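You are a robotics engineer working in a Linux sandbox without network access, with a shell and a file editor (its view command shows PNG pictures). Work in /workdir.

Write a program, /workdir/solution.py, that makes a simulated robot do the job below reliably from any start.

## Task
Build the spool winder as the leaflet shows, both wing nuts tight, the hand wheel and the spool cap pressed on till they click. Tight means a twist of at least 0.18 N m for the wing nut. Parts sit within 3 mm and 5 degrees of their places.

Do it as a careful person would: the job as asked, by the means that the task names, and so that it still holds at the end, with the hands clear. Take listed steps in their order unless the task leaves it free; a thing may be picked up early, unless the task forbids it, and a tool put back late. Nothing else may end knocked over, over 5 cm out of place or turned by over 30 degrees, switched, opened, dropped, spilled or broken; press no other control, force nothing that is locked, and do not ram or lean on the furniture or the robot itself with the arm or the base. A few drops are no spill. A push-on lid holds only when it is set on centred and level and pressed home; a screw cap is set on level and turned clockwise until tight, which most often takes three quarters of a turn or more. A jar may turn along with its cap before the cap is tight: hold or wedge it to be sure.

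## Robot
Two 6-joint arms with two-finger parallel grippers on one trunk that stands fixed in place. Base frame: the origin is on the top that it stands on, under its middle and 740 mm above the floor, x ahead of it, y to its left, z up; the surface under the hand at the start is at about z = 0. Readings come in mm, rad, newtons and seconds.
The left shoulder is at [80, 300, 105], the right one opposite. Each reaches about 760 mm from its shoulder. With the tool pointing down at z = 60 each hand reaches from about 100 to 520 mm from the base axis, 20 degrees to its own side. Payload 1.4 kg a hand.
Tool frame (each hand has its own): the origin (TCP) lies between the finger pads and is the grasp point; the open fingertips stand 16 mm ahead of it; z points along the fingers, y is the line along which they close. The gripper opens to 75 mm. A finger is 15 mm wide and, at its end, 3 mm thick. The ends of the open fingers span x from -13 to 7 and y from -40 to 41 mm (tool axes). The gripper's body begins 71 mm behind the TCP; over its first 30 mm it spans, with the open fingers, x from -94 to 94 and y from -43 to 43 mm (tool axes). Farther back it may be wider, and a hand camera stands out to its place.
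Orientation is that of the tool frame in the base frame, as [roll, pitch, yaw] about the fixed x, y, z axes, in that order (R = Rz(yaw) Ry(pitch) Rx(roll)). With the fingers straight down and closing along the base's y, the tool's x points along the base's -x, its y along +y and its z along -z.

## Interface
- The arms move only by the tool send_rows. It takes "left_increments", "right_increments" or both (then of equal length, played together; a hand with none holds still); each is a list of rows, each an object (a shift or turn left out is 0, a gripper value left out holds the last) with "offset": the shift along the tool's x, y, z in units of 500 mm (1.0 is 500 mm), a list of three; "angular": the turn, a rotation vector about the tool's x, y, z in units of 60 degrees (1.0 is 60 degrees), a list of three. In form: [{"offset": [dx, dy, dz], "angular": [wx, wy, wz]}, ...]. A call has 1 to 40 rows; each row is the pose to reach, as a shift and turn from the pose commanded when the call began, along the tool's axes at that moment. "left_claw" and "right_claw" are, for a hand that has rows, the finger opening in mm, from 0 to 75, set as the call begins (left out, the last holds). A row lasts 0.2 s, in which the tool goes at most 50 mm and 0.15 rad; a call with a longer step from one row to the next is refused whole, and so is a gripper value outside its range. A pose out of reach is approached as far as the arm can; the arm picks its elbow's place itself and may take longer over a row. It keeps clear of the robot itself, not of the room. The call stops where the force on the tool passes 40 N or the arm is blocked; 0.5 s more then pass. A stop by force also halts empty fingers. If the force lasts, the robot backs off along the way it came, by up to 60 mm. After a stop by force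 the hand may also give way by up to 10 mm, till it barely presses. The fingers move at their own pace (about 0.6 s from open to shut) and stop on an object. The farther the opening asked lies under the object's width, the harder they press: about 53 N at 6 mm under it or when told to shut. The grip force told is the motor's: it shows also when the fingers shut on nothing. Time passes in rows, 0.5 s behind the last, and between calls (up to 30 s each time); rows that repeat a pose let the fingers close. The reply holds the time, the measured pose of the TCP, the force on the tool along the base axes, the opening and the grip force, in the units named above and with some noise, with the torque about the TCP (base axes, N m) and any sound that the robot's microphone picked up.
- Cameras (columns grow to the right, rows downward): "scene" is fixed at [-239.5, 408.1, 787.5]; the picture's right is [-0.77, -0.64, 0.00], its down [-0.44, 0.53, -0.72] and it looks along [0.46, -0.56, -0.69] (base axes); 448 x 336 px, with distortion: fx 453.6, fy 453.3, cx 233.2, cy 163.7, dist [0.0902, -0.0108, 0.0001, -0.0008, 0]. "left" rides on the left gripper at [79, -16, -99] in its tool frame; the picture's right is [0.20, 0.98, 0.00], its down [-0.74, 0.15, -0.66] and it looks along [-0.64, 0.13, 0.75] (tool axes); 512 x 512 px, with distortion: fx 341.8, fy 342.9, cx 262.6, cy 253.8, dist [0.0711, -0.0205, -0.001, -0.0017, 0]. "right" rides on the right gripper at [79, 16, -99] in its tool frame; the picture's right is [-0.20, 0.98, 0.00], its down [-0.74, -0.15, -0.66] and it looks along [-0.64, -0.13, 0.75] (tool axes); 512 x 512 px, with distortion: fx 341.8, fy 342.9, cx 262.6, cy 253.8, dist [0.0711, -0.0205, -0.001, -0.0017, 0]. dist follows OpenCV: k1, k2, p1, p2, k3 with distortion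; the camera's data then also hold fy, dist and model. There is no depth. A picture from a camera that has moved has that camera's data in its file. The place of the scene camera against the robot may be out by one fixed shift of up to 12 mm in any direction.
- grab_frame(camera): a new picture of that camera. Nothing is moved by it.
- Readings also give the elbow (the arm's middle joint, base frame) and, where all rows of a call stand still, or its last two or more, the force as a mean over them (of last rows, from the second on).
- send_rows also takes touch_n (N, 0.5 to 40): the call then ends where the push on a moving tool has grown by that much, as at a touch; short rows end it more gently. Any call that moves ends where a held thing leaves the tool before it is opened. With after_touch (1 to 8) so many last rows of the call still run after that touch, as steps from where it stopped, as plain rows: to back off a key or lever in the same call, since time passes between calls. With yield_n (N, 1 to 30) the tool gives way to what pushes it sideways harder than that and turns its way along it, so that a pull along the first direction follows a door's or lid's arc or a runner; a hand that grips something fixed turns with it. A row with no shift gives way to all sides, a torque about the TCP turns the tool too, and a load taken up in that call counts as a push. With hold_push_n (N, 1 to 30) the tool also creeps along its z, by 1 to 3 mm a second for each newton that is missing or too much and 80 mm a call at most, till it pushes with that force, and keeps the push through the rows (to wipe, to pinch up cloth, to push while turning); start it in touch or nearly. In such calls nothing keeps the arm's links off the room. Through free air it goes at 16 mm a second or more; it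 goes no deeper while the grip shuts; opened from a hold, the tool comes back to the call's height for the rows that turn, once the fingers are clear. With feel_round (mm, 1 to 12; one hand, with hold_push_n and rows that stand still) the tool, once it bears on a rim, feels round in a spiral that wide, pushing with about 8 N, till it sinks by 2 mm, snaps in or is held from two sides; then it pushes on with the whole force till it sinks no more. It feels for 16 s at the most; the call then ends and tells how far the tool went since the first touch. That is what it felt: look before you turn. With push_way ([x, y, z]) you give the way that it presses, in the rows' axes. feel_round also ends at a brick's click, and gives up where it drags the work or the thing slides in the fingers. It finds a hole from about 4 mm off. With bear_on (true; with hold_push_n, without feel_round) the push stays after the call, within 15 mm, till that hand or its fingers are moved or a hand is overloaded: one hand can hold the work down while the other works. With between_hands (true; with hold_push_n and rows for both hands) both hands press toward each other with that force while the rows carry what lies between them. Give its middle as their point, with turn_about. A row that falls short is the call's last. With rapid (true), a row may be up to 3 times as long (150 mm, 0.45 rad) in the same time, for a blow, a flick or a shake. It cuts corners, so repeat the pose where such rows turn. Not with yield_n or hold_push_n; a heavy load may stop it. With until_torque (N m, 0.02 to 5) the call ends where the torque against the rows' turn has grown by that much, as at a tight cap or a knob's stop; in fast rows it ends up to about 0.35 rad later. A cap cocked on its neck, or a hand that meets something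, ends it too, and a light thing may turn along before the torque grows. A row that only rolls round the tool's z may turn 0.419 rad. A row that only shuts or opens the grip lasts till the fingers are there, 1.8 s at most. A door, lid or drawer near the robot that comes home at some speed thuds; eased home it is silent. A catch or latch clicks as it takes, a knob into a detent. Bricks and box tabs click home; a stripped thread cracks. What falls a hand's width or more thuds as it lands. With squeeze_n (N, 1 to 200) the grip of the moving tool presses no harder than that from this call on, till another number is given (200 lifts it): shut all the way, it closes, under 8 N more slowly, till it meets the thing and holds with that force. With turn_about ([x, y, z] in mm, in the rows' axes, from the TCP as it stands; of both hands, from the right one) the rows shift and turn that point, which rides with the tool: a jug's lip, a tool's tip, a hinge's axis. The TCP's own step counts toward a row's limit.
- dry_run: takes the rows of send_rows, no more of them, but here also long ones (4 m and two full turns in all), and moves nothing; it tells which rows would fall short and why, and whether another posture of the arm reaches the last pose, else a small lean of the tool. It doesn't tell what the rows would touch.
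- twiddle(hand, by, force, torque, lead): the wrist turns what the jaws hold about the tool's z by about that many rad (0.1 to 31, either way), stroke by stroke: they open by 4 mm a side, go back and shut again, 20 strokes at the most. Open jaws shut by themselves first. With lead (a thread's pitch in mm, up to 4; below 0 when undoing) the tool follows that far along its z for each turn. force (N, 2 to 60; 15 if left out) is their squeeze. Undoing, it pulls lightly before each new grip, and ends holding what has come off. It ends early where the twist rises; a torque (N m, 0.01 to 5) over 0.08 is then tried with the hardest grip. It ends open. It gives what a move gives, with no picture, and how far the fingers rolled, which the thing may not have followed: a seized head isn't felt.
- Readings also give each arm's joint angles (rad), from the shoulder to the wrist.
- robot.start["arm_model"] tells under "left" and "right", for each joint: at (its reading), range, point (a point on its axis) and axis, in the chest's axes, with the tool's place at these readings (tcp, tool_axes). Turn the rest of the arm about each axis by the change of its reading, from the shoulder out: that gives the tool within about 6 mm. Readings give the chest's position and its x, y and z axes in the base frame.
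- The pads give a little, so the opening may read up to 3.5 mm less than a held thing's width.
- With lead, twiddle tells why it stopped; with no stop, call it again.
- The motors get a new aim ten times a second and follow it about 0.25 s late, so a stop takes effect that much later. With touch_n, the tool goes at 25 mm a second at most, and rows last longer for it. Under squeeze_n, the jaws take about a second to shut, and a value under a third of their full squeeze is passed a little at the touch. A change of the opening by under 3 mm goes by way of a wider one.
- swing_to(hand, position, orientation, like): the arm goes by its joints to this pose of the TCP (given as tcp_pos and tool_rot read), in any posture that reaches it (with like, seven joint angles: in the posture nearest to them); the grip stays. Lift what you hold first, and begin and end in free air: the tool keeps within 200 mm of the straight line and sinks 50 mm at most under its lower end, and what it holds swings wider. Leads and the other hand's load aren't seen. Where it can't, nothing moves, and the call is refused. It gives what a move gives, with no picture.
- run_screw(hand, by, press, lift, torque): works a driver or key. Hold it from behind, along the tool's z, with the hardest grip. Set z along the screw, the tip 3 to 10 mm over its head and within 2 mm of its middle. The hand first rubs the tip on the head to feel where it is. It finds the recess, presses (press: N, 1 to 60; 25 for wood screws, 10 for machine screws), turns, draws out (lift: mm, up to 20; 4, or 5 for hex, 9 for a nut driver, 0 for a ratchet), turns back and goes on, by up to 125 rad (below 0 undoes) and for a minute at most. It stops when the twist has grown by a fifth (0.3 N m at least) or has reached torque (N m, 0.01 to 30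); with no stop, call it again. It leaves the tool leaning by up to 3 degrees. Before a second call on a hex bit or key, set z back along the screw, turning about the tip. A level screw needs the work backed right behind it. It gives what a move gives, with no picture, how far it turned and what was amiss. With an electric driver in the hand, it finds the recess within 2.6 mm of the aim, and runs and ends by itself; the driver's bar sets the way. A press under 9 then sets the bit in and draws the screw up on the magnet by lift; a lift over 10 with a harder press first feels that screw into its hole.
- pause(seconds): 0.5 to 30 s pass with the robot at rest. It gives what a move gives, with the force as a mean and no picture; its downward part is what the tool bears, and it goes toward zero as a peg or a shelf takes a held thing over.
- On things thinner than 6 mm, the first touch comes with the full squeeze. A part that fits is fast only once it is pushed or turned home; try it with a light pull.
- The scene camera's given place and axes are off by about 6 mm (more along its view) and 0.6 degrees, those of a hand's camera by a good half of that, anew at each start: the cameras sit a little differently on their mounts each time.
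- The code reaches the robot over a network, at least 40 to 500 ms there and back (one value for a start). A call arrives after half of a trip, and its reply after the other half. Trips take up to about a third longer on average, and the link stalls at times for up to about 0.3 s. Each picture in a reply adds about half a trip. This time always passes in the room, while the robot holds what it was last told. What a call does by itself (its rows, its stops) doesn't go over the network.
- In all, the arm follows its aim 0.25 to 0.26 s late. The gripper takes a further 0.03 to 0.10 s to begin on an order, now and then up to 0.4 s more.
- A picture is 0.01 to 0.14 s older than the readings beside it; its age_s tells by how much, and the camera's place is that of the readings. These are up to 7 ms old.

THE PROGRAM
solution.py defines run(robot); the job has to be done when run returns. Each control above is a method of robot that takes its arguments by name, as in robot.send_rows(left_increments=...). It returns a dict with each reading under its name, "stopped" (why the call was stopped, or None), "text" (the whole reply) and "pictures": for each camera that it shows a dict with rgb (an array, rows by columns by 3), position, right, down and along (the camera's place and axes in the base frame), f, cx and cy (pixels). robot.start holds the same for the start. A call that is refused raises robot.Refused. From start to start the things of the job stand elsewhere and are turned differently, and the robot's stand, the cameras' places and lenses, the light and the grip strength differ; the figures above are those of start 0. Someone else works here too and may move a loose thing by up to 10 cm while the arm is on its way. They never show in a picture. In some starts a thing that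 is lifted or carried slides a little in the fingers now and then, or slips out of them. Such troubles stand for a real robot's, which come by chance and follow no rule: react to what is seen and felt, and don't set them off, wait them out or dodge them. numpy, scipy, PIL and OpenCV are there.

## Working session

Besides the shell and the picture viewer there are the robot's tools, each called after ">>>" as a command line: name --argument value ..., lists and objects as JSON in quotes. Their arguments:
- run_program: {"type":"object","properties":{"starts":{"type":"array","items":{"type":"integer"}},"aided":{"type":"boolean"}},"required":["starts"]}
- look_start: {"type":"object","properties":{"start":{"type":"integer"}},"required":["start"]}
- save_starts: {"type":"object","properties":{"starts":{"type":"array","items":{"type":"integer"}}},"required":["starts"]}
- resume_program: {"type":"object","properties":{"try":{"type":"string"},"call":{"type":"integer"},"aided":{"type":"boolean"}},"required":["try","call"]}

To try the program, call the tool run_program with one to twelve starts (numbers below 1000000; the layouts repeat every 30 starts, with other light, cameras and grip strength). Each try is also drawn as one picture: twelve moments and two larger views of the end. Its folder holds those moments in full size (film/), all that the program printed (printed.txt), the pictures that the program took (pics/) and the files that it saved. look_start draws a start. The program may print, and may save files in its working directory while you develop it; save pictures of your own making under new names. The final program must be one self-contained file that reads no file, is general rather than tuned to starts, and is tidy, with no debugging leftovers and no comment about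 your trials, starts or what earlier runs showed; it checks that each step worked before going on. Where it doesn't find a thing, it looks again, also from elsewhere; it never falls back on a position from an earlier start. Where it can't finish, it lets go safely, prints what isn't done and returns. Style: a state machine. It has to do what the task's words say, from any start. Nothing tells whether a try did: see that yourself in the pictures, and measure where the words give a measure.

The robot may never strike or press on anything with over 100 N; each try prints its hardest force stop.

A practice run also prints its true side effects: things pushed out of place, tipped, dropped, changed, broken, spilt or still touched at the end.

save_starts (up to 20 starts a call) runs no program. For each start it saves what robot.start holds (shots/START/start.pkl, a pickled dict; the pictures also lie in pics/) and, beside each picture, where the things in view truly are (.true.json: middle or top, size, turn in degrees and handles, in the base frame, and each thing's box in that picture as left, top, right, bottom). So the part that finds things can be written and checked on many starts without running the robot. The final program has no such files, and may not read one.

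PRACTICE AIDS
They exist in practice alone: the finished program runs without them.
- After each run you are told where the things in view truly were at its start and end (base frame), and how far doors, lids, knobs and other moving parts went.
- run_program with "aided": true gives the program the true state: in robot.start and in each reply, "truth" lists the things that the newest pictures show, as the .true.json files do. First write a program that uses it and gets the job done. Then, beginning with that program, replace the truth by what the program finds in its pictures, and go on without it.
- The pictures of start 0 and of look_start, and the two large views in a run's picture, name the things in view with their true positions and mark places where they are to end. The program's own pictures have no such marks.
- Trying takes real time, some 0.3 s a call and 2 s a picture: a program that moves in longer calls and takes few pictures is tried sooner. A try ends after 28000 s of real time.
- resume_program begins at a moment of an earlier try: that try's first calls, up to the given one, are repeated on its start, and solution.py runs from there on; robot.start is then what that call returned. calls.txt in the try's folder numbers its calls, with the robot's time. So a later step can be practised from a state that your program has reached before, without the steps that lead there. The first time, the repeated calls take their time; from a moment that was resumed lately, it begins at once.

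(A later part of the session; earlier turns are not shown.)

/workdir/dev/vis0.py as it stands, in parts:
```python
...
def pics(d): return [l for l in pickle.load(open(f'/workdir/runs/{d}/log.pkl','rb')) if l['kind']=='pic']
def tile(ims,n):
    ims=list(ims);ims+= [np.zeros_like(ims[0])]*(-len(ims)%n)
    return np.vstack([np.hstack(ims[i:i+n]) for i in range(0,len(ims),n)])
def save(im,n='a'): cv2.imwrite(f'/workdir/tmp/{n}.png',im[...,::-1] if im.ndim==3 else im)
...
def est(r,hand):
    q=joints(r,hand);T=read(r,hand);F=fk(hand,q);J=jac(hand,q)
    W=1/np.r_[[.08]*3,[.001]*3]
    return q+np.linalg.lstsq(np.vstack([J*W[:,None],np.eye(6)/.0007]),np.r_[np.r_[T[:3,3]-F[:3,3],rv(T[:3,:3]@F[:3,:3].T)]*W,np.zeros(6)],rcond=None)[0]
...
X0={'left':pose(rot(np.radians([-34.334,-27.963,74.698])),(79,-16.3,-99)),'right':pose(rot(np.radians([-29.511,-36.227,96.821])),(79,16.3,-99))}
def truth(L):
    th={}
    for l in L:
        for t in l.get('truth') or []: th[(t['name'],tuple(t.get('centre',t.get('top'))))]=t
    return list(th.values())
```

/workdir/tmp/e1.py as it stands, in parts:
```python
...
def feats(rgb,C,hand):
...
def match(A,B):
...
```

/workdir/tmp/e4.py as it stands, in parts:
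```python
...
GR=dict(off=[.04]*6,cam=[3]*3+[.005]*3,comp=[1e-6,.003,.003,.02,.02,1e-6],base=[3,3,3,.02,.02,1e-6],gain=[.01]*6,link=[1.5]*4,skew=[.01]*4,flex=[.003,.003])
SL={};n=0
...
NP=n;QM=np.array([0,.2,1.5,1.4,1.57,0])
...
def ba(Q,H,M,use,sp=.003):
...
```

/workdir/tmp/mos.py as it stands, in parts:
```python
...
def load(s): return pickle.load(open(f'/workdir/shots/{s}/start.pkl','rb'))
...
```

```bash
cd /workdir && cat dev/kin.py dev/mo.py dev/vis0.py
```

```text
import numpy as np
from scipy.spatial.transform import Rotation as Rot
SIDE={'left':1.0,'right':-1.0}
DOWN=np.diag([-1.,1,-1])
def rot(v): return Rot.from_rotvec(v).as_matrix()
def rx(a): c,s=np.cos(a),np.sin(a); return np.array([[1,0,0],[0,c,-s],[0,s,c]])
def ry(a): c,s=np.cos(a),np.sin(a); return np.array([[c,0,s],[0,1,0],[-s,0,c]])
def rz(a): c,s=np.cos(a),np.sin(a); return np.array([[c,-s,0],[s,c,0],[0,0,1]])
def pose(R=np.eye(3),p=(0,0,0)):
    T=np.eye(4);T[:3,:3]=R;T[:3,3]=p;return T
def inv(T): return pose(T[:3,:3].T,-T[:3,:3].T@T[:3,3])
LO=np.array([-2.583,-1.536,0.035,-1.536,0.035,-2.059]);HI=np.array([3.019,2.059,3.054,1.536,3.107,2.059])
def frames(hand,q):
    s=SIDE[hand]
    A=pose(rz(-s*q[0]),(60,300*s,105))
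    B=A@pose(ry(q[1]),(20,0,0))
    C=B@pose(ry(q[2]-np.pi/2),(0,0,264))
    D=C@pose(ry(q[3]-np.pi/2),(245,0,60))
    E=D@pose(rx(s*(q[4]-np.pi/2)),(0,0,-74))
    F=E@pose(rz(s*q[5]))
    return A,B,C,D,E,F,F@pose(DOWN,(-44,0,-166.25))
def fk(hand,q): return frames(hand,q)[-1]
def ik(hand,T):
    s=SIDE[hand]
    F=T@inv(pose(DOWN,(-44,0,-166.25)))
    w=F[:3,3]-(60,300*s,105)
    az=np.arctan2(w[1],w[0])
    M=rz(-az)@F[:3,:3]
    b=-np.arcsin(np.clip(M[1,2],-1,1)); a=np.arctan2(M[0,2],M[2,2]); c=np.arctan2(M[1,0],M[1,1])
    r=np.hypot(w[0],w[1])-20+74*np.sin(a); z=w[2]+74*np.cos(a)
    L=np.hypot(245,60); d2=r*r+z*z
    k=(d2-264**2-L*L)/(2*264*L)
    if abs(k)>1: return None
    e=np.arccos(k)
    q2=np.arctan2(r,z)-np.arctan2(L*np.sin(e),264+L*np.cos(e))
    q3=e+np.arctan2(60,245)
    return np.array([-s*az,q2,q3,a-q2-q3+np.pi,np.pi/2+s*b,s*c])
def margin(hand,T):
    q=ik(hand,T)
    return -1 if q is None else min((q-LO).min(),(HI-q).min(),q[2]-0.35)
def grip(yaw,tilt=0): return rz(yaw)@ry(-tilt)@DOWN
def joints(r,hand): return np.delete(np.array(r[hand+'_joint angles']),2)
def read(r,hand): return pose(Rot.from_euler('xyz',r[hand+'_tool_rot']).as_matrix(),r[hand+'_tcp_pos'])
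def jac(hand,q):
    F=frames(hand,q);s=SIDE[hand];ax=[(0,0,-s),(0,1,0),(0,1,0),(0,1,0),(s,0,0),(0,0,s)]
    A=np.array([F[j][:3,:3]@ax[j] for j in range(6)])
    return np.vstack([np.cross(A,[F[6][:3,3]-F[j][:3,3] for j in range(6)]).T,A.T])
from kin import *
import pickle,time
np.set_printoptions(precision=2,suppress=True,linewidth=170)
def rv(R): return Rot.from_matrix(R).as_rotvec()
class Arm:
    def __init__(s,robot,hand,log):
        s.robot=robot;s.hand=hand;s.r=robot.start;s.cmd=read(s.r,hand);s.log=log
    def swing(s,T):
        q=ik(s.hand,T)
        s.r=s.robot.swing_to(hand=s.hand,position=T[:3,3].tolist(),orientation=Rot.from_matrix(T[:3,:3]).as_euler('xyz').tolist(),like=np.insert(q,2,0).tolist())
        s.cmd=T.copy(); s.note('swing'); return s.r
    def note(s,k):
        s.log.append(dict(kind=k,hand=s.hand,cmd=s.cmd.copy(),r={a:b for a,b in s.r.items() if a!='pictures'}))
    def rows(s,Ts,claw=None,**kw):
        rows=[]
        for T in Ts:
            D=inv(s.cmd)@T
            rows.append(dict(offset=(D[:3,3]/500).tolist(),angular=(rv(D[:3,:3])/(np.pi/3)).tolist()))
        kw[s.hand+'_increments']=rows
        if claw is not None: kw[s.hand+'_claw']=claw
        s.r=s.robot.send_rows(**kw); s.cmd=Ts[-1].copy(); s.note('rows'); return s.r
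    def move(s,T,v=40,hold=0,**kw):
        d=T[:3,3]-s.cmd[:3,3]; w=rv(T[:3,:3]@s.cmd[:3,:3].T)
        n=max(1,int(np.ceil(max(np.linalg.norm(d)/v,np.linalg.norm(w)/.14))))
        return s.rows([pose(rot(w*i/n)@s.cmd[:3,:3],s.cmd[:3,3]+d*i/n) for i in range(1,n+1)]+[T]*hold,**kw)
    def shift(s,d,**kw): return s.move(pose(p=d)@s.cmd,**kw)
    def T(s): return read(s.r,s.hand)
    def F(s): return np.array(s.r[s.hand+'_force'])
    def show(s,tag=''):
        print(tag,'t',s.r['t'],'read-cmd',s.T()[:3,3]-s.cmd[:3,3],np.degrees(rv(s.T()[:3,:3]@s.cmd[:3,:3].T)),'dq mrad',1000*(joints(s.r,s.hand)-ik(s.hand,s.cmd)),'F',s.F(),s.r[s.hand+'_torque'],'w',s.r[s.hand+'_gripper_width'],s.r['stopped'])
    def pic(s,tag='',cam=None):
        cam=cam or s.hand
        g=s.robot.grab_frame(camera=cam)
        s.log.append(dict(kind='pic',tag=tag,hand=s.hand,cam=cam,cmd=s.cmd.copy(),r={a:b for a,b in s.r.items() if a!='pictures'},pic=dict(g['pictures'][cam]),truth=g.get('truth')))
        return g
from mo import *
import cv2
from scipy.optimize import least_squares
K=np.array([[341.8,0,262.6],[0,342.9,253.8],[0,0,1]]);DI=np.array([0.0711,-0.0205,-0.001,-0.0017,0])
def campose(p): 
    U,_,V=np.linalg.svd(np.array([p['right'],p['down'],p['along']]).T)
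    return pose(U@V,p['position'])
def ap(T,P): return np.asarray(P)@T[:3,:3].T+T[:3,3]
def proj(P):
    z=np.maximum(P[...,2],1)
    x=np.clip(P[...,0]/z,-1.3,1.3);y=np.clip(P[...,1]/z,-1.3,1.3);r=x*x+y*y;k=1+DI[0]*r+DI[1]*r*r
    return np.stack([K[0,0]*(x*k+2*DI[2]*x*y+DI[3]*(r+2*x*x))+K[0,2],K[1,1]*(y*k+DI[2]*(r+2*y*y)+2*DI[3]*x*y)+K[1,2]],-1)
def rays(uv):
    x=cv2.undistortPoints(np.array(uv,float).reshape(-1,1,2),K,DI).reshape(-1,2); return np.c_[x,np.ones(len(x))]
def onplane(C,uv,z):
    d=rays(uv)@C[:3,:3].T; return C[:3,3]+d*((z-C[2,3])/d[:,2])[:,None]
def se(x): return pose(rot(x[3:6]),x[:3])
def samp(im,uv): return cv2.remap(im,uv[...,0].astype('f4'),uv[...,1].astype('f4'),cv2.INTER_LINEAR,borderMode=cv2.BORDER_REPLICATE)
def pics(d): return [l for l in pickle.load(open(f'/workdir/runs/{d}/log.pkl','rb')) if l['kind']=='pic']
def tile(ims,n):
    ims=list(ims);ims+= [np.zeros_like(ims[0])]*(-len(ims)%n)
    return np.vstack([np.hstack(ims[i:i+n]) for i in range(0,len(ims),n)])
def save(im,n='a'): cv2.imwrite(f'/workdir/tmp/{n}.png',im[...,::-1] if im.ndim==3 else im)
def circ(c,r,n,a0=0,a1=2*np.pi):
    a=a0+(np.arange(n)+.5)*(a1-a0)/n
    return np.c_[c[0]+r*np.cos(a),c[1]+r*np.sin(a),np.full(n,c[2]),-np.sin(a),np.cos(a),0*a]
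def line(a,b,n):
    a=np.array(a,float);b=np.array(b,float);t=(np.arange(n)+.5)/n
    return np.c_[a+t[:,None]*(b-a),np.tile((b-a)/np.linalg.norm(b-a),(n,1))]
def search(im,T,E,R,mask=None):
    P=ap(T,E[:,:3]);uv=proj(P);t=proj(ap(T,E[:,:3]+.05*E[:,3:6]))-uv;t/=np.linalg.norm(t,axis=1)[:,None]+1e-12
    n=np.c_[-t[:,1],t[:,0]];s=np.arange(-R-1,R+1.01,.5)
    pr=sum(samp(im,uv[:,None]+s[None,:,None]*n[:,None]+k*t[:,None]) for k in(-1,0,1))/3
    g=np.linalg.norm(pr[:,2:]-pr[:,:-2],axis=2);s=s[1:-1]
    i=np.argmax(g[:,1:-1]*(1-.3*(s[1:-1]/R)**2),1)+1;k=np.arange(len(i))
    a,b,c=g[k,i-1],g[k,i],g[k,i+1];d=s[i]+.5*np.clip(.5*(a-c)/np.minimum(a-2*b+c,-1e-6),-1,1)
    q=uv+d[:,None]*n;ok=(b>4)&(uv.min(1)>3)&(uv.max(1)<508)&(P[:,2]>20)
    if mask is not None: ok&=(samp(mask,q[None])[0]==0)&(samp(mask,uv[None])[0]==0)
    return q,n,ok
def draw(im,uv,c=(0,255,0),k=1):
    for u in uv:
        if np.abs(u).max()<3000: cv2.circle(im,tuple(np.round(((u+.5)*k-.5)*8).astype(int)),6,c,-1,cv2.LINE_AA,3)
    return im
def est(r,hand):
    q=joints(r,hand);T=read(r,hand);F=fk(hand,q);J=jac(hand,q)
    W=1/np.r_[[.08]*3,[.001]*3]
    return q+np.linalg.lstsq(np.vstack([J*W[:,None],np.eye(6)/.0007]),np.r_[np.r_[T[:3,3]-F[:3,3],rv(T[:3,:3]@F[:3,:3].T)]*W,np.zeros(6)],rcond=None)[0]
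def grav(hand,q):
    F=frames(hand,q);s=SIDE[hand]
    ms=[(1,1.4,(0,0,132)),(2,1.0,(122,0,55)),(3,.45,(20,0,-55)),(4,.4,(0,0,-35)),(5,.7,(-15,0,-85))]
    ax=[(0,0,-s),(0,1,0),(0,1,0),(0,1,0),(s,0,0),(0,0,s)]
    return np.array([sum(np.cross(ap(F[k],c)-F[j][:3,3],(0,0,-9.81*m))@(F[j][:3,:3]@ax[j]) for k,m,c in ms if k>=j)/1000 for j in range(6)])
X0={'left':pose(rot(np.radians([-34.334,-27.963,74.698])),(79,-16.3,-99)),'right':pose(rot(np.radians([-29.511,-36.227,96.821])),(79,16.3,-99))}
def truth(L):
    th={}
    for l in L:
        for t in l.get('truth') or []: th[(t['name'],tuple(t.get('centre',t.get('top'))))]=t
    return list(th.values())
```

```bash
cd /workdir && cat tmp/e1.py tmp/e2.py tmp/e4.py tmp/e5.py
```

```text
import sys; sys.path.insert(0,'dev')
from vis0 import *
FM={'left':[(0,300),(135,170),(190,170),(190,260),(150,415),(310,395),(315,205),(385,205),(512,350),(512,512),(0,512)]}
FM['right']=[(525-x,y) for x,y in FM['left']]+[(0,512)]
def fmask(hand):
    m=np.full((512,512),255,'u1');cv2.fillPoly(m,[np.array(FM[hand],'i4')],0);m[400:]=0;return m
def feats(rgb,C,hand):
    c=C[:2,3]+C[:2,2]*200;S=1.0;n=int(280/S)
    g=np.stack(np.meshgrid(c[0]+S*np.arange(-n,n),c[1]+S*np.arange(-n,n)),-1);g=np.dstack([g,0*g[...,0]])
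    P=ap(inv(C),g);uv=proj(P).astype('f4')
    f=cv2.GaussianBlur(rgb.astype('f4'),(0,0),1.2)+3;lg=np.log(f);ch=np.dstack([lg[...,0]-lg[...,1],lg[...,1]-lg[...,2]]);fm=fmask(hand)>0
    rough=fm&(ch[...,1]>.15)&(ch[...,1]<.6)&(np.abs(ch[...,0]-.12)<.2)
    if rough.sum()<500: return np.zeros((0,2)),np.zeros((0,2)),None,None
    ok=fm&(np.linalg.norm(ch-np.median(ch[rough],0),axis=2)<.13)
    m=cv2.remap(ok.astype('u1'),uv[...,0],uv[...,1],cv2.INTER_NEAREST)*(P[...,2]>50)*(np.linalg.norm(P,axis=2)<2*C[2,3])
    m=cv2.erode(m.astype('u1'),np.ones((5,5))).astype('f4')
    G=np.log(samp(rgb.astype('f4').mean(2),uv)+5)
    G=(G-cv2.GaussianBlur(G*m,(0,0),8)/(cv2.GaussianBlur(m,(0,0),8)+1e-4))*m
    I=np.clip(128+G*1200,0,255).astype('u1')
    kp,de=cv2.SIFT_create(1200,sigma=2.0,enable_precise_upscale=True).detectAndCompute(I,cv2.erode(m.astype('u1'),np.ones((11,11))))
    p=np.array([k.pt for k in kp]).reshape(-1,2);W=c+S*(p-n)
    return W,ap(inv(C),np.c_[W,0*W[:,0]]),de,I
def match(A,B):
    if min(len(A[0]),len(B[0]))<20: return None
    D=2*512**2-2*A[2]@B[2].T+1e7*(np.abs(A[0][:,None]-B[0][None]).max(2)>90)
    j=D.argmin(1);s=np.partition(D,1,axis=1);i=np.where((s[:,0]<.6*s[:,1])&(s[:,0]<1e5))[0];j=j[i]
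    if len(i)<12: return None
    H,k=cv2.findHomography(A[0][i],B[0][j],cv2.RANSAC,1.5)
    if H is None or k.sum()<12: return None
    k=np.where(k.ravel())[0];n=len(k);k=k[np.linspace(0,len(k)-1,min(len(k),25)).astype(int)]
    return A[1][i[k]],B[1][j[k]],n
def hit(C,d): d=d@C[:3,:3].T;return C[:2,3]-d[:,:2]*(C[2,3]/d[:,2:])
if __name__=='__main__':
 for st in range(12):
    t0=time.time();L=[l for l in pics(f'009_start{st}') if l['tag']=='survey']
    Q=[est(l['r'],l['hand']) for l in L];H=[l['hand'] for l in L]
    F=[feats(l['pic']['rgb'],fk(h,q)@X0[h],h) for l,h,q in zip(L,H,Q)]
    if st==0: save(tile([F[i][3] for i in (17,21,27)],3))
    M={(i,j):m for i in range(len(L)) for j in range(i) if (m:=match(F[i],F[j])) is not None}
    print(st,time.time()-t0,len(M),'cross',sum(H[i]!=H[j] for i,j in M),np.median([m[2] for m in M.values()]),[sum(k in p for p in M) for k in range(len(L))])
    pickle.dump((Q,H,M),open(f'tmp/M{st}.pkl','wb'))
import sys; sys.path.insert(0,'dev')
from vis0 import *
np.set_printoptions(precision=1)
def hitJ(C,d):
    d=d@C[:3,:3].T;v=-d*(C[2,3]/d[:,2:]);P=np.zeros((len(d),2,3));P[:,0,0]=P[:,1,1]=1;P[:,:,2]=-d[:,:2]/d[:,2:]
    return C[:2,3]+v[:,:2],np.concatenate([P,np.cross(v[:,None],P)],2)
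def camJ(h,q,X):
    T=fk(h,q);C=T@X;J=jac(h,q);J[:3]+=np.cross(J[3:].T,C[:3,3]-T[:3,3]).T
    JX=np.zeros((6,6));JX[:3,:3]=JX[3:,3:]=T[:3,:3]
    return C,J,JX
def ba(Q,H,M,sp=.003,sc=1e-6,comp=np.zeros(6)):
    N=len(Q);x=np.zeros(36+6*N);G=np.array([grav(h,q) for h,q in zip(H,Q)])
    sig=np.r_[np.tile(np.r_[[.04]*6,[3]*3,[.005]*3,sc*np.array([1,1,1,10,10,10])],2),np.tile(np.ones(6)*sp,N)]
    for it in range(8):
        Cs=[];Js=[]
        for i,(h,q) in enumerate(zip(H,Q)):
            o=18*(h=='right');X=pose(rot(x[o+9:o+12])@X0[h][:3,:3],X0[h][:3,3]+x[o+6:o+9])
            C,J,JX=camJ(h,q+x[o:o+6]+x[36+6*i:42+6*i]+(comp+x[o+12:o+18])*G[i],X);D=np.zeros((6,len(x)));D[:,o:o+6]=J;D[:,o+6:o+12]=JX;D[:,o+12:o+18]=J*G[i];D[:,36+6*i:42+6*i]=J;Cs.append(C);Js.append(D)
        A=np.diag(1/sig**2);b=-x/sig**2;rs=[]
        for (i,j),(a,c,n) in M.items():
            p,Jp=hitJ(Cs[i],a);q,Jq=hitJ(Cs[j],c);r=(p-q).ravel();s=max(.5,20*.35**it);w=1/(1+(r/s)**2)/.5**2
            J=np.hstack([Jp.reshape(-1,6),-Jq.reshape(-1,6)]);D=np.vstack([Js[i],Js[j]]);A+=D.T@((J.T*w)@J)@D;b-=D.T@(J.T@(w*r));rs.append(r)
        x+=np.linalg.solve(A,b)
    return x,np.sqrt(np.diag(np.linalg.inv(A))),np.median(np.abs(np.concatenate(rs))),Cs,G
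if __name__=='__main__':
  for st in range(12):
    Q,H,M=pickle.load(open(f'tmp/M{st}.pkl','rb'))
    x,sd,res,Cs,G=ba(Q,H,M,sc=.005)
    for o in (0,18): print(st,'%.2f'%res,'off',x[o:o+6]*1e3,'cam',x[o+6:o+9],x[o+9:o+12]*1e3,'comp',x[o+13:o+17]*1e3,'play',x[36:].reshape(-1,6)[o//18*15:][:15].std(0)*1e3)
  print(sd[:18]*np.r_[[1e3]*6,1,1,1,[1e3]*9],sd[36:].reshape(-1,6).mean(0)*1e3)
import sys; sys.path.insert(0,'dev');sys.path.insert(0,'tmp')
from e2 import *
GR=dict(off=[.04]*6,cam=[3]*3+[.005]*3,comp=[1e-6,.003,.003,.02,.02,1e-6],base=[3,3,3,.02,.02,1e-6],gain=[.01]*6,link=[1.5]*4,skew=[.01]*4,flex=[.003,.003])
SL={};n=0
for k,v in GR.items(): SL[k]=slice(n,n+len(v));n+=len(v)
NP=n;QM=np.array([0,.2,1.5,1.4,1.57,0])
def cam(h,q,G,x,pl):
    s=SIDE[h];q=q+x[SL['off']]+(x[SL['comp']]+(0,.0005,.0005,.015,.015,0))*G+x[SL['gain']]*(q-QM)+pl;l=x[SL['link']];k=x[SL['skew']];c=x[SL['cam']]
    T=pose(p=(60,300*s,0))@se(x[SL['base']])@pose(rot(np.r_[x[SL['flex']]*G[1]*(np.sin(s*q[0]),np.cos(q[0])),0]))@pose(rz(-s*q[0])@rx(k[0]),(0,0,105))@pose(ry(q[1]),(20,0,0))@pose(rx(k[1])@ry(q[2]-np.pi/2),(0,0,264+l[0]))@pose(rz(k[2])@ry(q[3]-np.pi/2),(245+l[1],l[2],60))@pose(rx(s*(q[4]-np.pi/2))@ry(k[3])@rz(s*q[5]),(0,0,-74+l[3]))@pose(DOWN,(-44,0,-166.25))
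    return T@pose(rot(c[3:])@X0[h][:3,:3],X0[h][:3,3]+c[:3])
def dif(A,B): R=A[:3,:3]@B[:3,:3].T;return np.r_[A[:3,3]-B[:3,3],R[2,1],R[0,2],R[1,0]]
def transfer(A,B,a,b):
    p,Jp=hitJ(A,a);v=np.c_[p,0*p[:,0]]-B[:3,3];P=v@B[:3,:3];u=P[:,:2]/P[:,2:]
    D=(B[:3,:2].T[None]-u[:,:,None]*B[:3,2])/P[:,2,None,None]
    return 342*(u-b[:,:2]/b[:,2:]).ravel(),342*np.concatenate([D[:,:,:2]@Jp,-D,-np.cross(v[:,None],D)],2).reshape(-1,12)
def ba(Q,H,M,use,sp=.003):
    N=len(Q);x=np.zeros(2*NP+6*N);G=np.array([grav(h,q) for h,q in zip(H,Q)])
    s1=np.concatenate([np.array(v)*(1 if k in use else 1e-4) for k,v in GR.items()])
    sig=np.r_[s1,s1,np.tile(np.ones(6)*sp,N)]
    for it in range(7):
        Cs=[]
        if it in(0,3):Js=[]
        for i,(h,q) in enumerate(zip(H,Q)):
            o=NP*(h=='right');xa=x[o:o+NP];pl=x[2*NP+6*i:][:6];C=cam(h,q,G[i],xa,pl);Cs.append(C)
            if it in(0,3):
                D=np.zeros((6,len(x)));D[:,o:o+NP]=np.array([dif(cam(h,q,G[i],xa+e*1e-6,pl),C)*1e6 for e in np.eye(NP)]).T;D[:,2*NP+6*i:2*NP+6*i+6]=D[:,o:o+6];Js.append(D)
        A=np.diag(1/sig**2);b=-x/sig**2;rs=[]
        for (i,j),(a,c,n) in M.items():
            r1,J1=transfer(Cs[i],Cs[j],a,c);r2,J2=transfer(Cs[j],Cs[i],c,a);r=np.r_[r1,r2];s=max(.7,20*.35**it);w=.5/(1+(r/s)**2)/.35**2
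            J=np.vstack([J1,np.roll(J2,6,1)]);D=np.vstack([Js[i],Js[j]]);A+=D.T@((J.T*w)@J)@D;b-=D.T@(J.T@(w*r));rs.append(r)
        x+=np.linalg.solve(A,b)
    r=np.concatenate(rs);ev=.5*((x/sig)**2).sum()+.25*(.7/.35)**2*np.log1p((r/.7)**2).sum()+.5*np.linalg.slogdet(A*np.outer(sig,sig))[1]
    return x,np.sqrt(np.diag(np.linalg.inv(A))),np.median(np.abs(r)),Cs,ev

if __name__=='__main__':
  B=('off','cam','base');sp=np.array([2.3,.7,.7,1.5,1.5,1.5])*1e-3
  for st in range(8):
    Q,H,M=pickle.load(open(f'tmp/M{st}.pkl','rb'))
    x,sd,res,Cs,e0=ba(Q,H,M,B,sp)
    x,sd,res,Cs,e1=ba(Q,H,M,B+('flex',),sp);print(st,e1-e0)
    for o in (0,1):
        xa=x[o*NP:][:NP];print('  ',*[f"{k} {(xa[SL[k]]*np.where(np.array(GR[k])<1,1e3,1))}" for k in B+('flex',)],'play',x[2*NP:].reshape(-1,6)[o*15:][:15].std(0)*1e3)
import sys; sys.path.insert(0,'dev');sys.path.insert(0,'tmp')
from e4 import *
from e1 import fmask
GR['base']=[1,1,2,.02,.02,1e-6]
B=('off','cam','base');sp=np.array([2.3,.7,.7,2,1.5,1.5])*1e-3
ims=[]
for st in range(12):
    Q,H,M=pickle.load(open(f'tmp/M{st}.pkl','rb'));A=pics(f'009_start{st}');L=[l for l in A if l['tag']=='survey']
    x,sd,res,Cs,e0=ba(Q,H,M,B,sp);pickle.dump((Cs,x),open(f'tmp/C{st}.pkl','wb'))
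    if st not in(0,4,6,9): continue
    g=np.stack(np.meshgrid(np.arange(500,-800,-1.3),np.arange(700,0,-1.3))[::-1],-1);g=np.dstack([g,0*g[...,0]]);best=np.zeros(g.shape[:2]);im=np.zeros(g.shape,'u1')
    for l,C in zip(L,Cs):
        P=ap(inv(C),g);uv=proj(P).astype('f4');w=(cv2.remap(fmask(l['hand']),uv[...,0],uv[...,1],0)>0)*(P[...,2]>50)*C[2,3]/np.linalg.norm(P,axis=2)
        k=w>best;best[k]=w[k];im[k]=samp(l['pic']['rgb'],uv)[k]
    for t in truth(A):
        c=t['centre'];cv2.drawMarker(im,(int((500-c[1])/1.3),int((700-c[0])/1.3)),(255,0,255),cv2.MARKER_CROSS,7)
    ims.append(im)
    if st==0: print([(t['name'],t['centre'],t['size']) for t in truth(A) if not any(k in t['name'] for k in('gear','steel','pillar','guide','wing'))])
save(tile(ims,2))
```

View /workdir/start0/pics/000_scene.png

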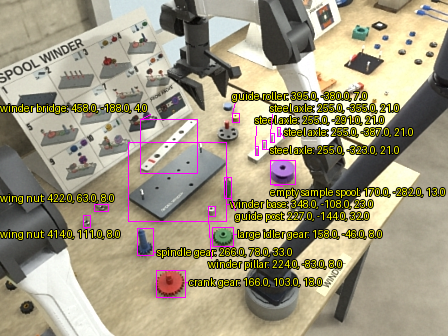

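```bash
cd /workdir && cat > tmp/f1.py <<'E'
import sys; sys.path.insert(0,'dev')
from vis0 import *
L=pics('007_start6')
print(len(L),[(i,l['tag']) for i,l in enumerate(L)])
for t in truth(L): print(t)
save(tile([cv2.resize(l['pic']['rgb'],(300,300),interpolation=cv2.INTER_AREA) for l in L if l['cam']!='scene'],6))
E
python3 tmp/f1.py
```

```text
49 [(0, 'survey'), (1, 'survey'), (2, 'survey'), (3, 'survey'), (4, 'survey'), (5, 'big'), (6, 'big'), (7, 'big'), (8, 'big'), (9, 'big'), (10, 'big'), (11, 'big'), (12, 'big'), (13, 'empty sample spool'), (14, 'empty sample spool'), (15, 'steel axle'), (16, 'steel axle'), (17, 'steel axle'), (18, 'guide post'), (19, 'hand wheel'), (20, 'spool collar'), (21, 'guide roller'), (22, 'guide roller'), (23, 'winder bridge'), (24, 'winder bridge'), (25, 'winder bridge'), (26, 'winder base'), (27, 'winder base'), (28, 'winder base'), (29, 'winder pillar'), (30, 'winder pillar'), (31, 'wing nut'), (32, 'wing nut'), (33, 'wing nut'), (34, 'spindle gear'), (35, 'spindle gear'), (36, 'spindle gear'), (37, 'small idler gear'), (38, 'small idler gear'), (39, 'small idler gear'), (40, 'crank gear'), (41, 'crank gear'), (42, 'crank gear'), (43, 'wing nut'), (44, 'wing nut'), (45, 'wing nut'), (46, 'large idler gear'), (47, 'large idler gear'), (48, 'large idler gear')]
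{'name': 'winder base', 'centre': [341.0, -338.0, 23.0], 'size': [230.0, 108.0, 45.0], 'yaw': -84.0, 'tilt': 0, 'foot_top_z': [0.0, 45.0]}
{'name': 'crank gear', 'centre': [338.0, -87.0, 18.0], 'size': [55.0, 55.0, 36.0], 'yaw': 67.0, 'tilt': 0, 'foot_top_z': [0.0, 36.0]}
{'name': 'small idler gear', 'centre': [238.0, -191.0, 8.0], 'size': [31.0, 31.0, 15.0], 'yaw': 14.0, 'tilt': 0, 'foot_top_z': [0.0, 15.0]}
{'name': 'large idler gear', 'centre': [190.0, -38.0, 8.0], 'size': [43.0, 43.0, 15.0], 'yaw': 93.0, 'tilt': 0, 'foot_top_z': [0.0, 15.0]}
{'name': 'spindle gear', 'centre': [417.0, -118.0, 33.0], 'size': [31.0, 31.0, 67.0], 'yaw': -17.0, 'tilt': 0, 'foot_top_z': [0.0, 67.0]}
{'name': 'winder pillar', 'centre': [246.0, -264.0, 8.0], 'size': [16.0, 16.0, 16.0], 'yaw': -125.0, 'tilt': 0, 'foot_top_z': [0.0, 16.0]}
{'name': 'winder pillar', 'centre': [333.0, 35.0, 8.0], 'size': [16.0, 16.0, 16.0], 'yaw': 4.0, 'tilt': 0, 'foot_top_z': [0.0, 16.0]}
{'name': 'winder bridge', 'centre': [474.0, -380.0, 4.0], 'size': [222.0, 26.0, 8.0], 'yaw': -87.0, 'tilt': 0, 'foot_top_z': [0.0, 8.0]}
{'name': 'spool collar', 'centre': [475.0, -610.0, 4.0], 'size': [36.0, 36.0, 8.0], 'yaw': 31.0, 'tilt': 0, 'foot_top_z': [0.0, 8.0]}
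{'name': 'empty sample spool', 'centre': [91.0, -466.0, 13.0], 'size': [58.0, 58.0, 26.0], 'yaw': 62.0, 'tilt': 0, 'foot_top_z': [0.0, 26.0]}
{'name': 'guide post', 'centre': [373.0, -672.0, 32.0], 'size': [16.0, 16.0, 64.0], 'yaw': 91.0, 'tilt': 0, 'foot_top_z': [0.0, 64.0]}
{'name': 'guide roller', 'centre': [211.0, -355.0, 7.0], 'size': [22.0, 22.0, 14.0], 'yaw': 47.0, 'tilt': 0, 'foot_top_z': [0.0, 14.0]}
{'name': 'wing nut', 'centre': [467.0, -185.0, 8.0], 'size': [31.0, 14.0, 16.0], 'yaw': -90.0, 'tilt': 0, 'foot_top_z': [0.0, 16.0]}
{'name': 'wing nut', 'centre': [358.0, -9.0, 8.0], 'size': [31.0, 14.0, 16.0], 'yaw': -57.0, 'tilt': 0, 'foot_top_z': [0.0, 16.0]}
{'name': 'hand wheel', 'centre': [390.0, -600.0, 21.0], 'size': [56.0, 56.0, 41.0], 'yaw': -137.0, 'tilt': 0, 'foot_top_z': [0.0, 41.0]}
{'name': 'spool cap', 'centre': [122.0, -361.0, 7.0], 'size': [26.0, 26.0, 13.0], 'yaw': 79.0, 'tilt': 0, 'foot_top_z': [0.0, 13.0]}
{'name': 'steel axle', 'centre': [274.0, -520.0, 21.0], 'size': [8.0, 8.0, 34.0], 'yaw': -92.0, 'tilt': 0, 'foot_top_z': [4.0, 38.0]}
{'name': 'steel axle', 'centre': [273.0, -552.0, 21.0], 'size': [8.0, 8.0, 34.0], 'yaw': -92.0, 'tilt': 0, 'foot_top_z': [4.0, 38.0]}
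{'name': 'steel axle', 'centre': [272.0, -584.0, 21.0], 'size': [8.0, 8.0, 34.0], 'yaw': -92.0, 'tilt': 0, 'foot_top_z': [4.0, 38.0]}
{'name': 'steel axle', 'centre': [271.0, -616.0, 21.0], 'size': [8.0, 8.0, 34.0], 'yaw': -92.0, 'tilt': 0, 'foot_top_z': [4.0, 38.0]}
{'name': 'control board', 'centre': [363.0, 350.0, 31.0], 'size': [200.0, 180.0, 62.0], 'yaw': -90.0, 'tilt': 0, 'foot_top_z': [0.0, 62.0]}
{'name': 'hand wheel', 'centre': [377.0, -510.0, 21.0], 'size': [56.0, 56.0, 41.0], 'yaw': -144.0, 'tilt': 0, 'foot_top_z': [0.0, 41.0]}
{'name': 'axle holder', 'centre': [272.0, -585.0, 7.0], 'size': [166.0, 32.0, 14.0], 'yaw': -92.0, 'tilt': 0, 'foot_top_z': [0.0, 14.0]}
```

View /workdir/tmp/a.png

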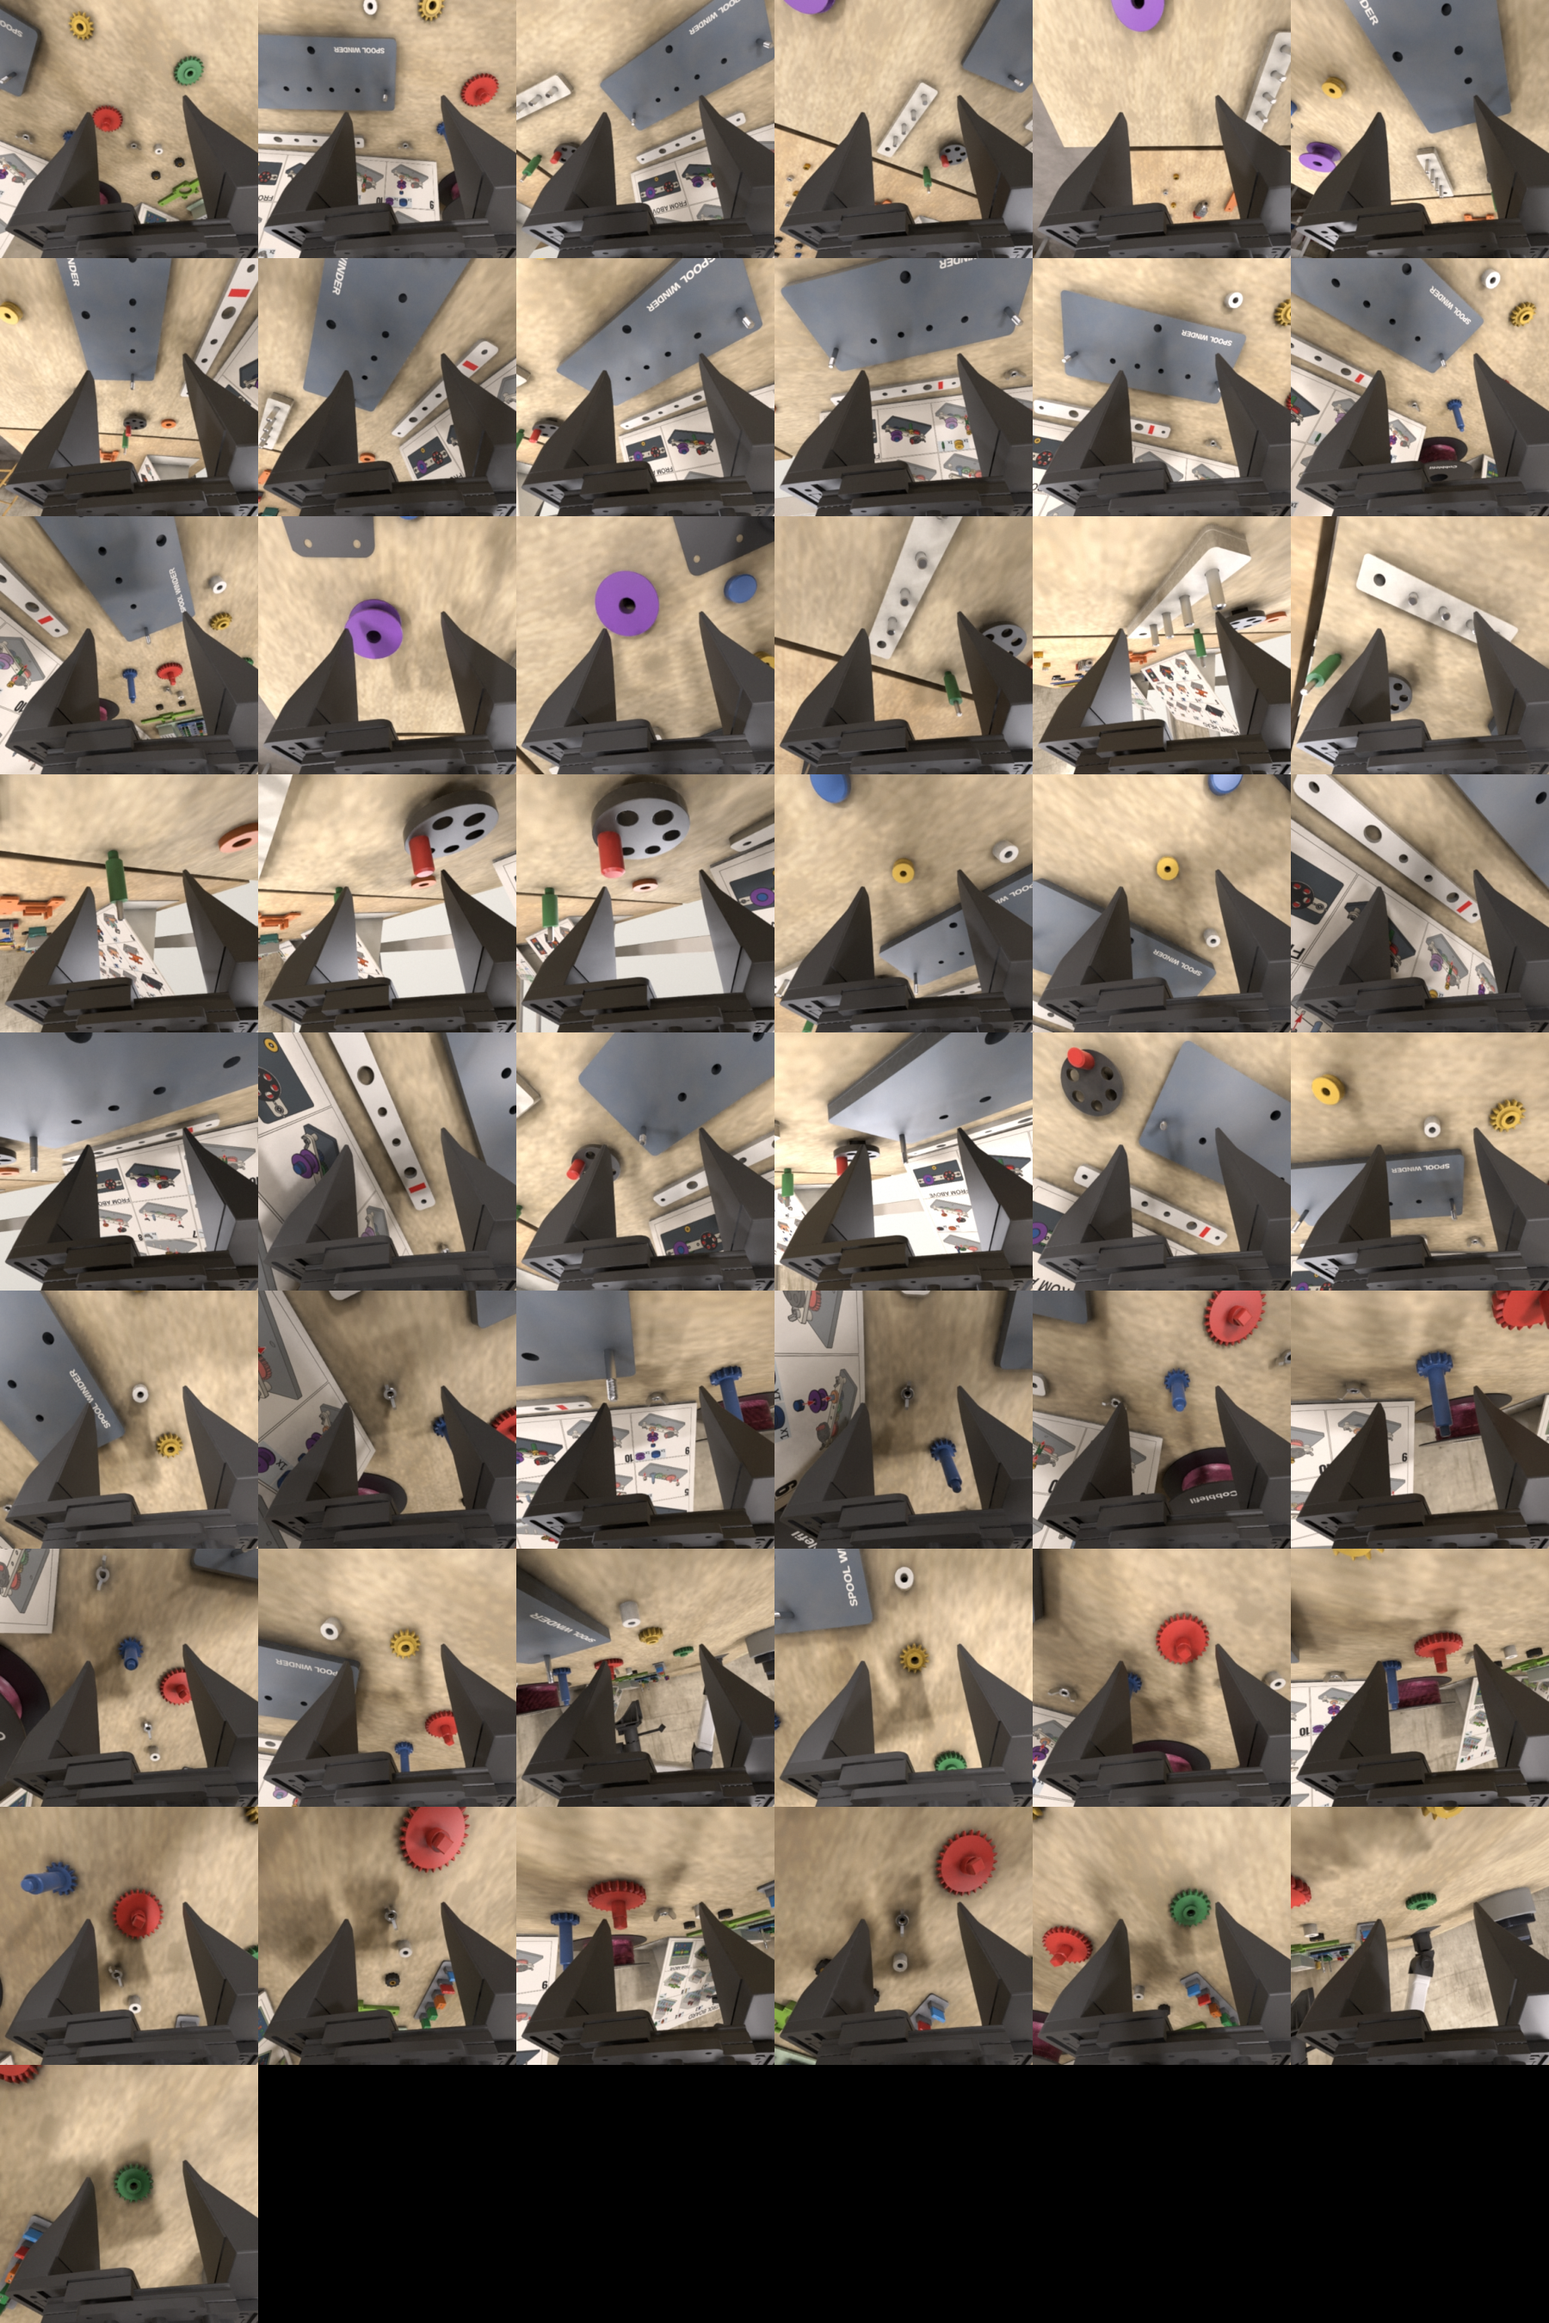

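```bash
cd /workdir && cat > tmp/f1.py <<'E'
import sys; sys.path.insert(0,'dev')
from vis0 import *
L=pics('007_start6')
k=512/261.33
P=[(13,378,637),(16,1232,595),(18,118,893),(20,648,835),(21,914,884),(19,428,890),(20,652,895),(14,750,597),(32,618,1393),(35,1460,1415),(35,1370,1408),(38,640,1640),(37,410,1665),(44,625,1928),(44,672,1938),(43,438,1862),(43,394,1938),(46,1205,1930),(47,1440,1925),(29,1343,1105),(28,1105,1095),(42,50,1902),(41,1455,1675),(22,1240,800)]
ims=[]
for i,x,y in P:
    u=(x-(i%6)*261.33)*k;v=(y-(i//6)*261.33)*k
    r={13:70,20:110 if x==648 else 40,35:110 if x==1460 else 40,44:70 if x==625 else 35,43:75 if x==438 else 35,18:80,28:80,42:70,41:60}.get(i,50)
    M=np.array([[r/128,0,u-r],[0,r/128,v-r]])
    ims.append(cv2.warpAffine(L[i]['pic']['rgb'],M,(256,256),flags=cv2.INTER_CUBIC|cv2.WARP_INVERSE_MAP)[::-1,::-1])
save(tile(ims,6))
E
python3 tmp/f1.py
```

```text
(no output)
```

View /workdir/tmp/a.png

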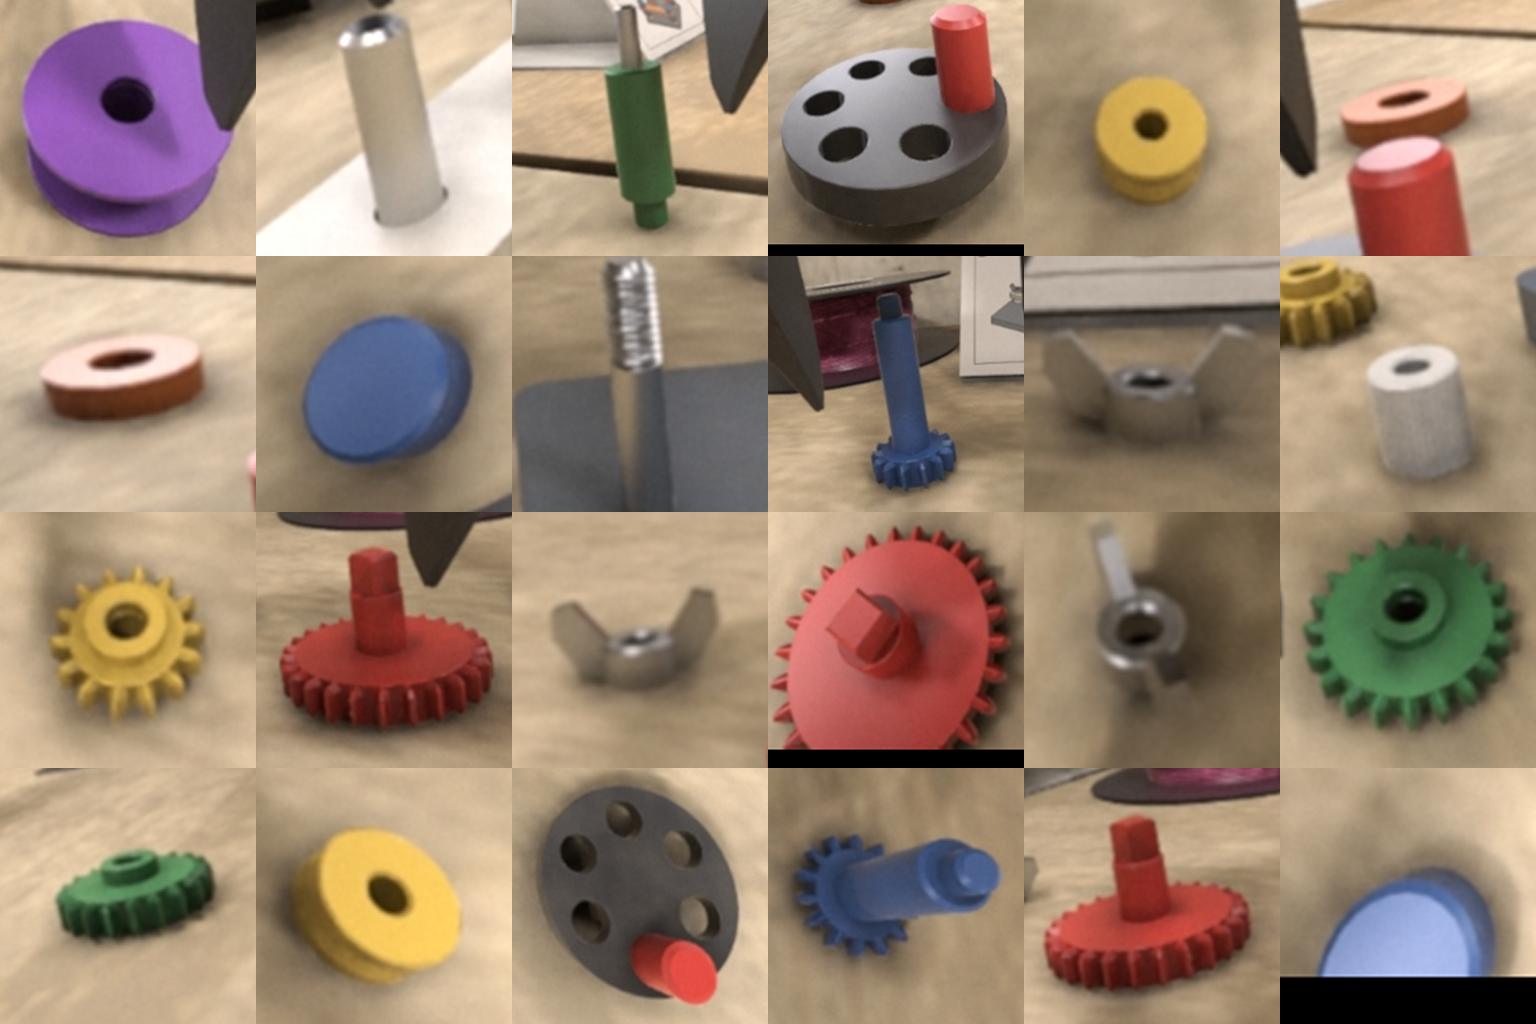

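```bash
cd /workdir && cat > tmp/f2.py <<'E'
import sys; sys.path.insert(0,'dev');sys.path.insert(0,'tmp')
from e4 import *
from e1 import feats,match
GR['base']=[1,1,2,.02,.02,1e-6]
B=('off','cam','base');sp=np.array([2.3,.7,.7,2,1.5,1.5])*1e-3
L=pics('007_start6')
Q=[est(l['r'],l['hand']) for l in L];H=[l['hand'] for l in L]
F=[feats(l['pic']['rgb'],fk(h,q)@X0[h],h) for l,h,q in zip(L,H,Q)]
M={(i,j):m for i in range(len(L)) for j in range(i) if (m:=match(F[i],F[j])) is not None}
print([sum(k in p for p in M) for k in range(len(L))])
x,sd,res,Cs,e0=ba(Q,H,M,B,sp);pickle.dump((Cs,x),open(f'tmp/C_007.pkl','wb'))
x2=pickle.load(open('tmp/C6.pkl','rb'))[1]
for xx in (x,x2):
    xa=xx[NP:][:NP];print(res,*[f"{k} {(xa[SL[k]]*np.where(np.array(GR[k])<1,1e3,1))}" for k in B])
print(x[2*NP:].reshape(-1,6).std(0)*1e3)
A=[l for l in pics('009_start0') if l['tag']=='finger']
save(tile([(255*(l['pic']['rgb']/255)**.6).astype('u1') for l in [A[0],A[1],A[3],A[4],A[5],A[7]]],3))
print([(l['r'][l['hand']+'_gripper_width']) for l in A])
E
python3 tmp/f2.py
```

```text
[14, 14, 15, 15, 8, 14, 15, 11, 11, 5, 17, 17, 16, 5, 3, 3, 2, 4, 0, 0, 0, 10, 7, 1, 0, 1, 6, 0, 5, 12, 7, 4, 0, 6, 10, 0, 7, 10, 4, 7, 9, 0, 9, 5, 0, 2, 6, 0, 7]
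0.4383523314403238 off [ 52.3   0.2  -3.3  94.6 -14.3   2.3] cam [ 2.  -2.3 -1.  -0.7 -0.5  0.9] base [-0.  -0.  -4.2  3.4 -9.6  0. ]
0.4383523314403238 off [-35.7  -3.1   6.7  82.6 -13.8   6.4] cam [ 2.2 -2.5 -2.9 -2.3  0.8  1. ] base [ 0.1 -0.3 -4.2  1.9 -5.8 -0. ]
[1.7 0.8 1.1 1.7 1.5 1.3]
[75.1, 40.0, 10.0, 0.0, 75.1, 40.0, 10.0, 0.0]
```

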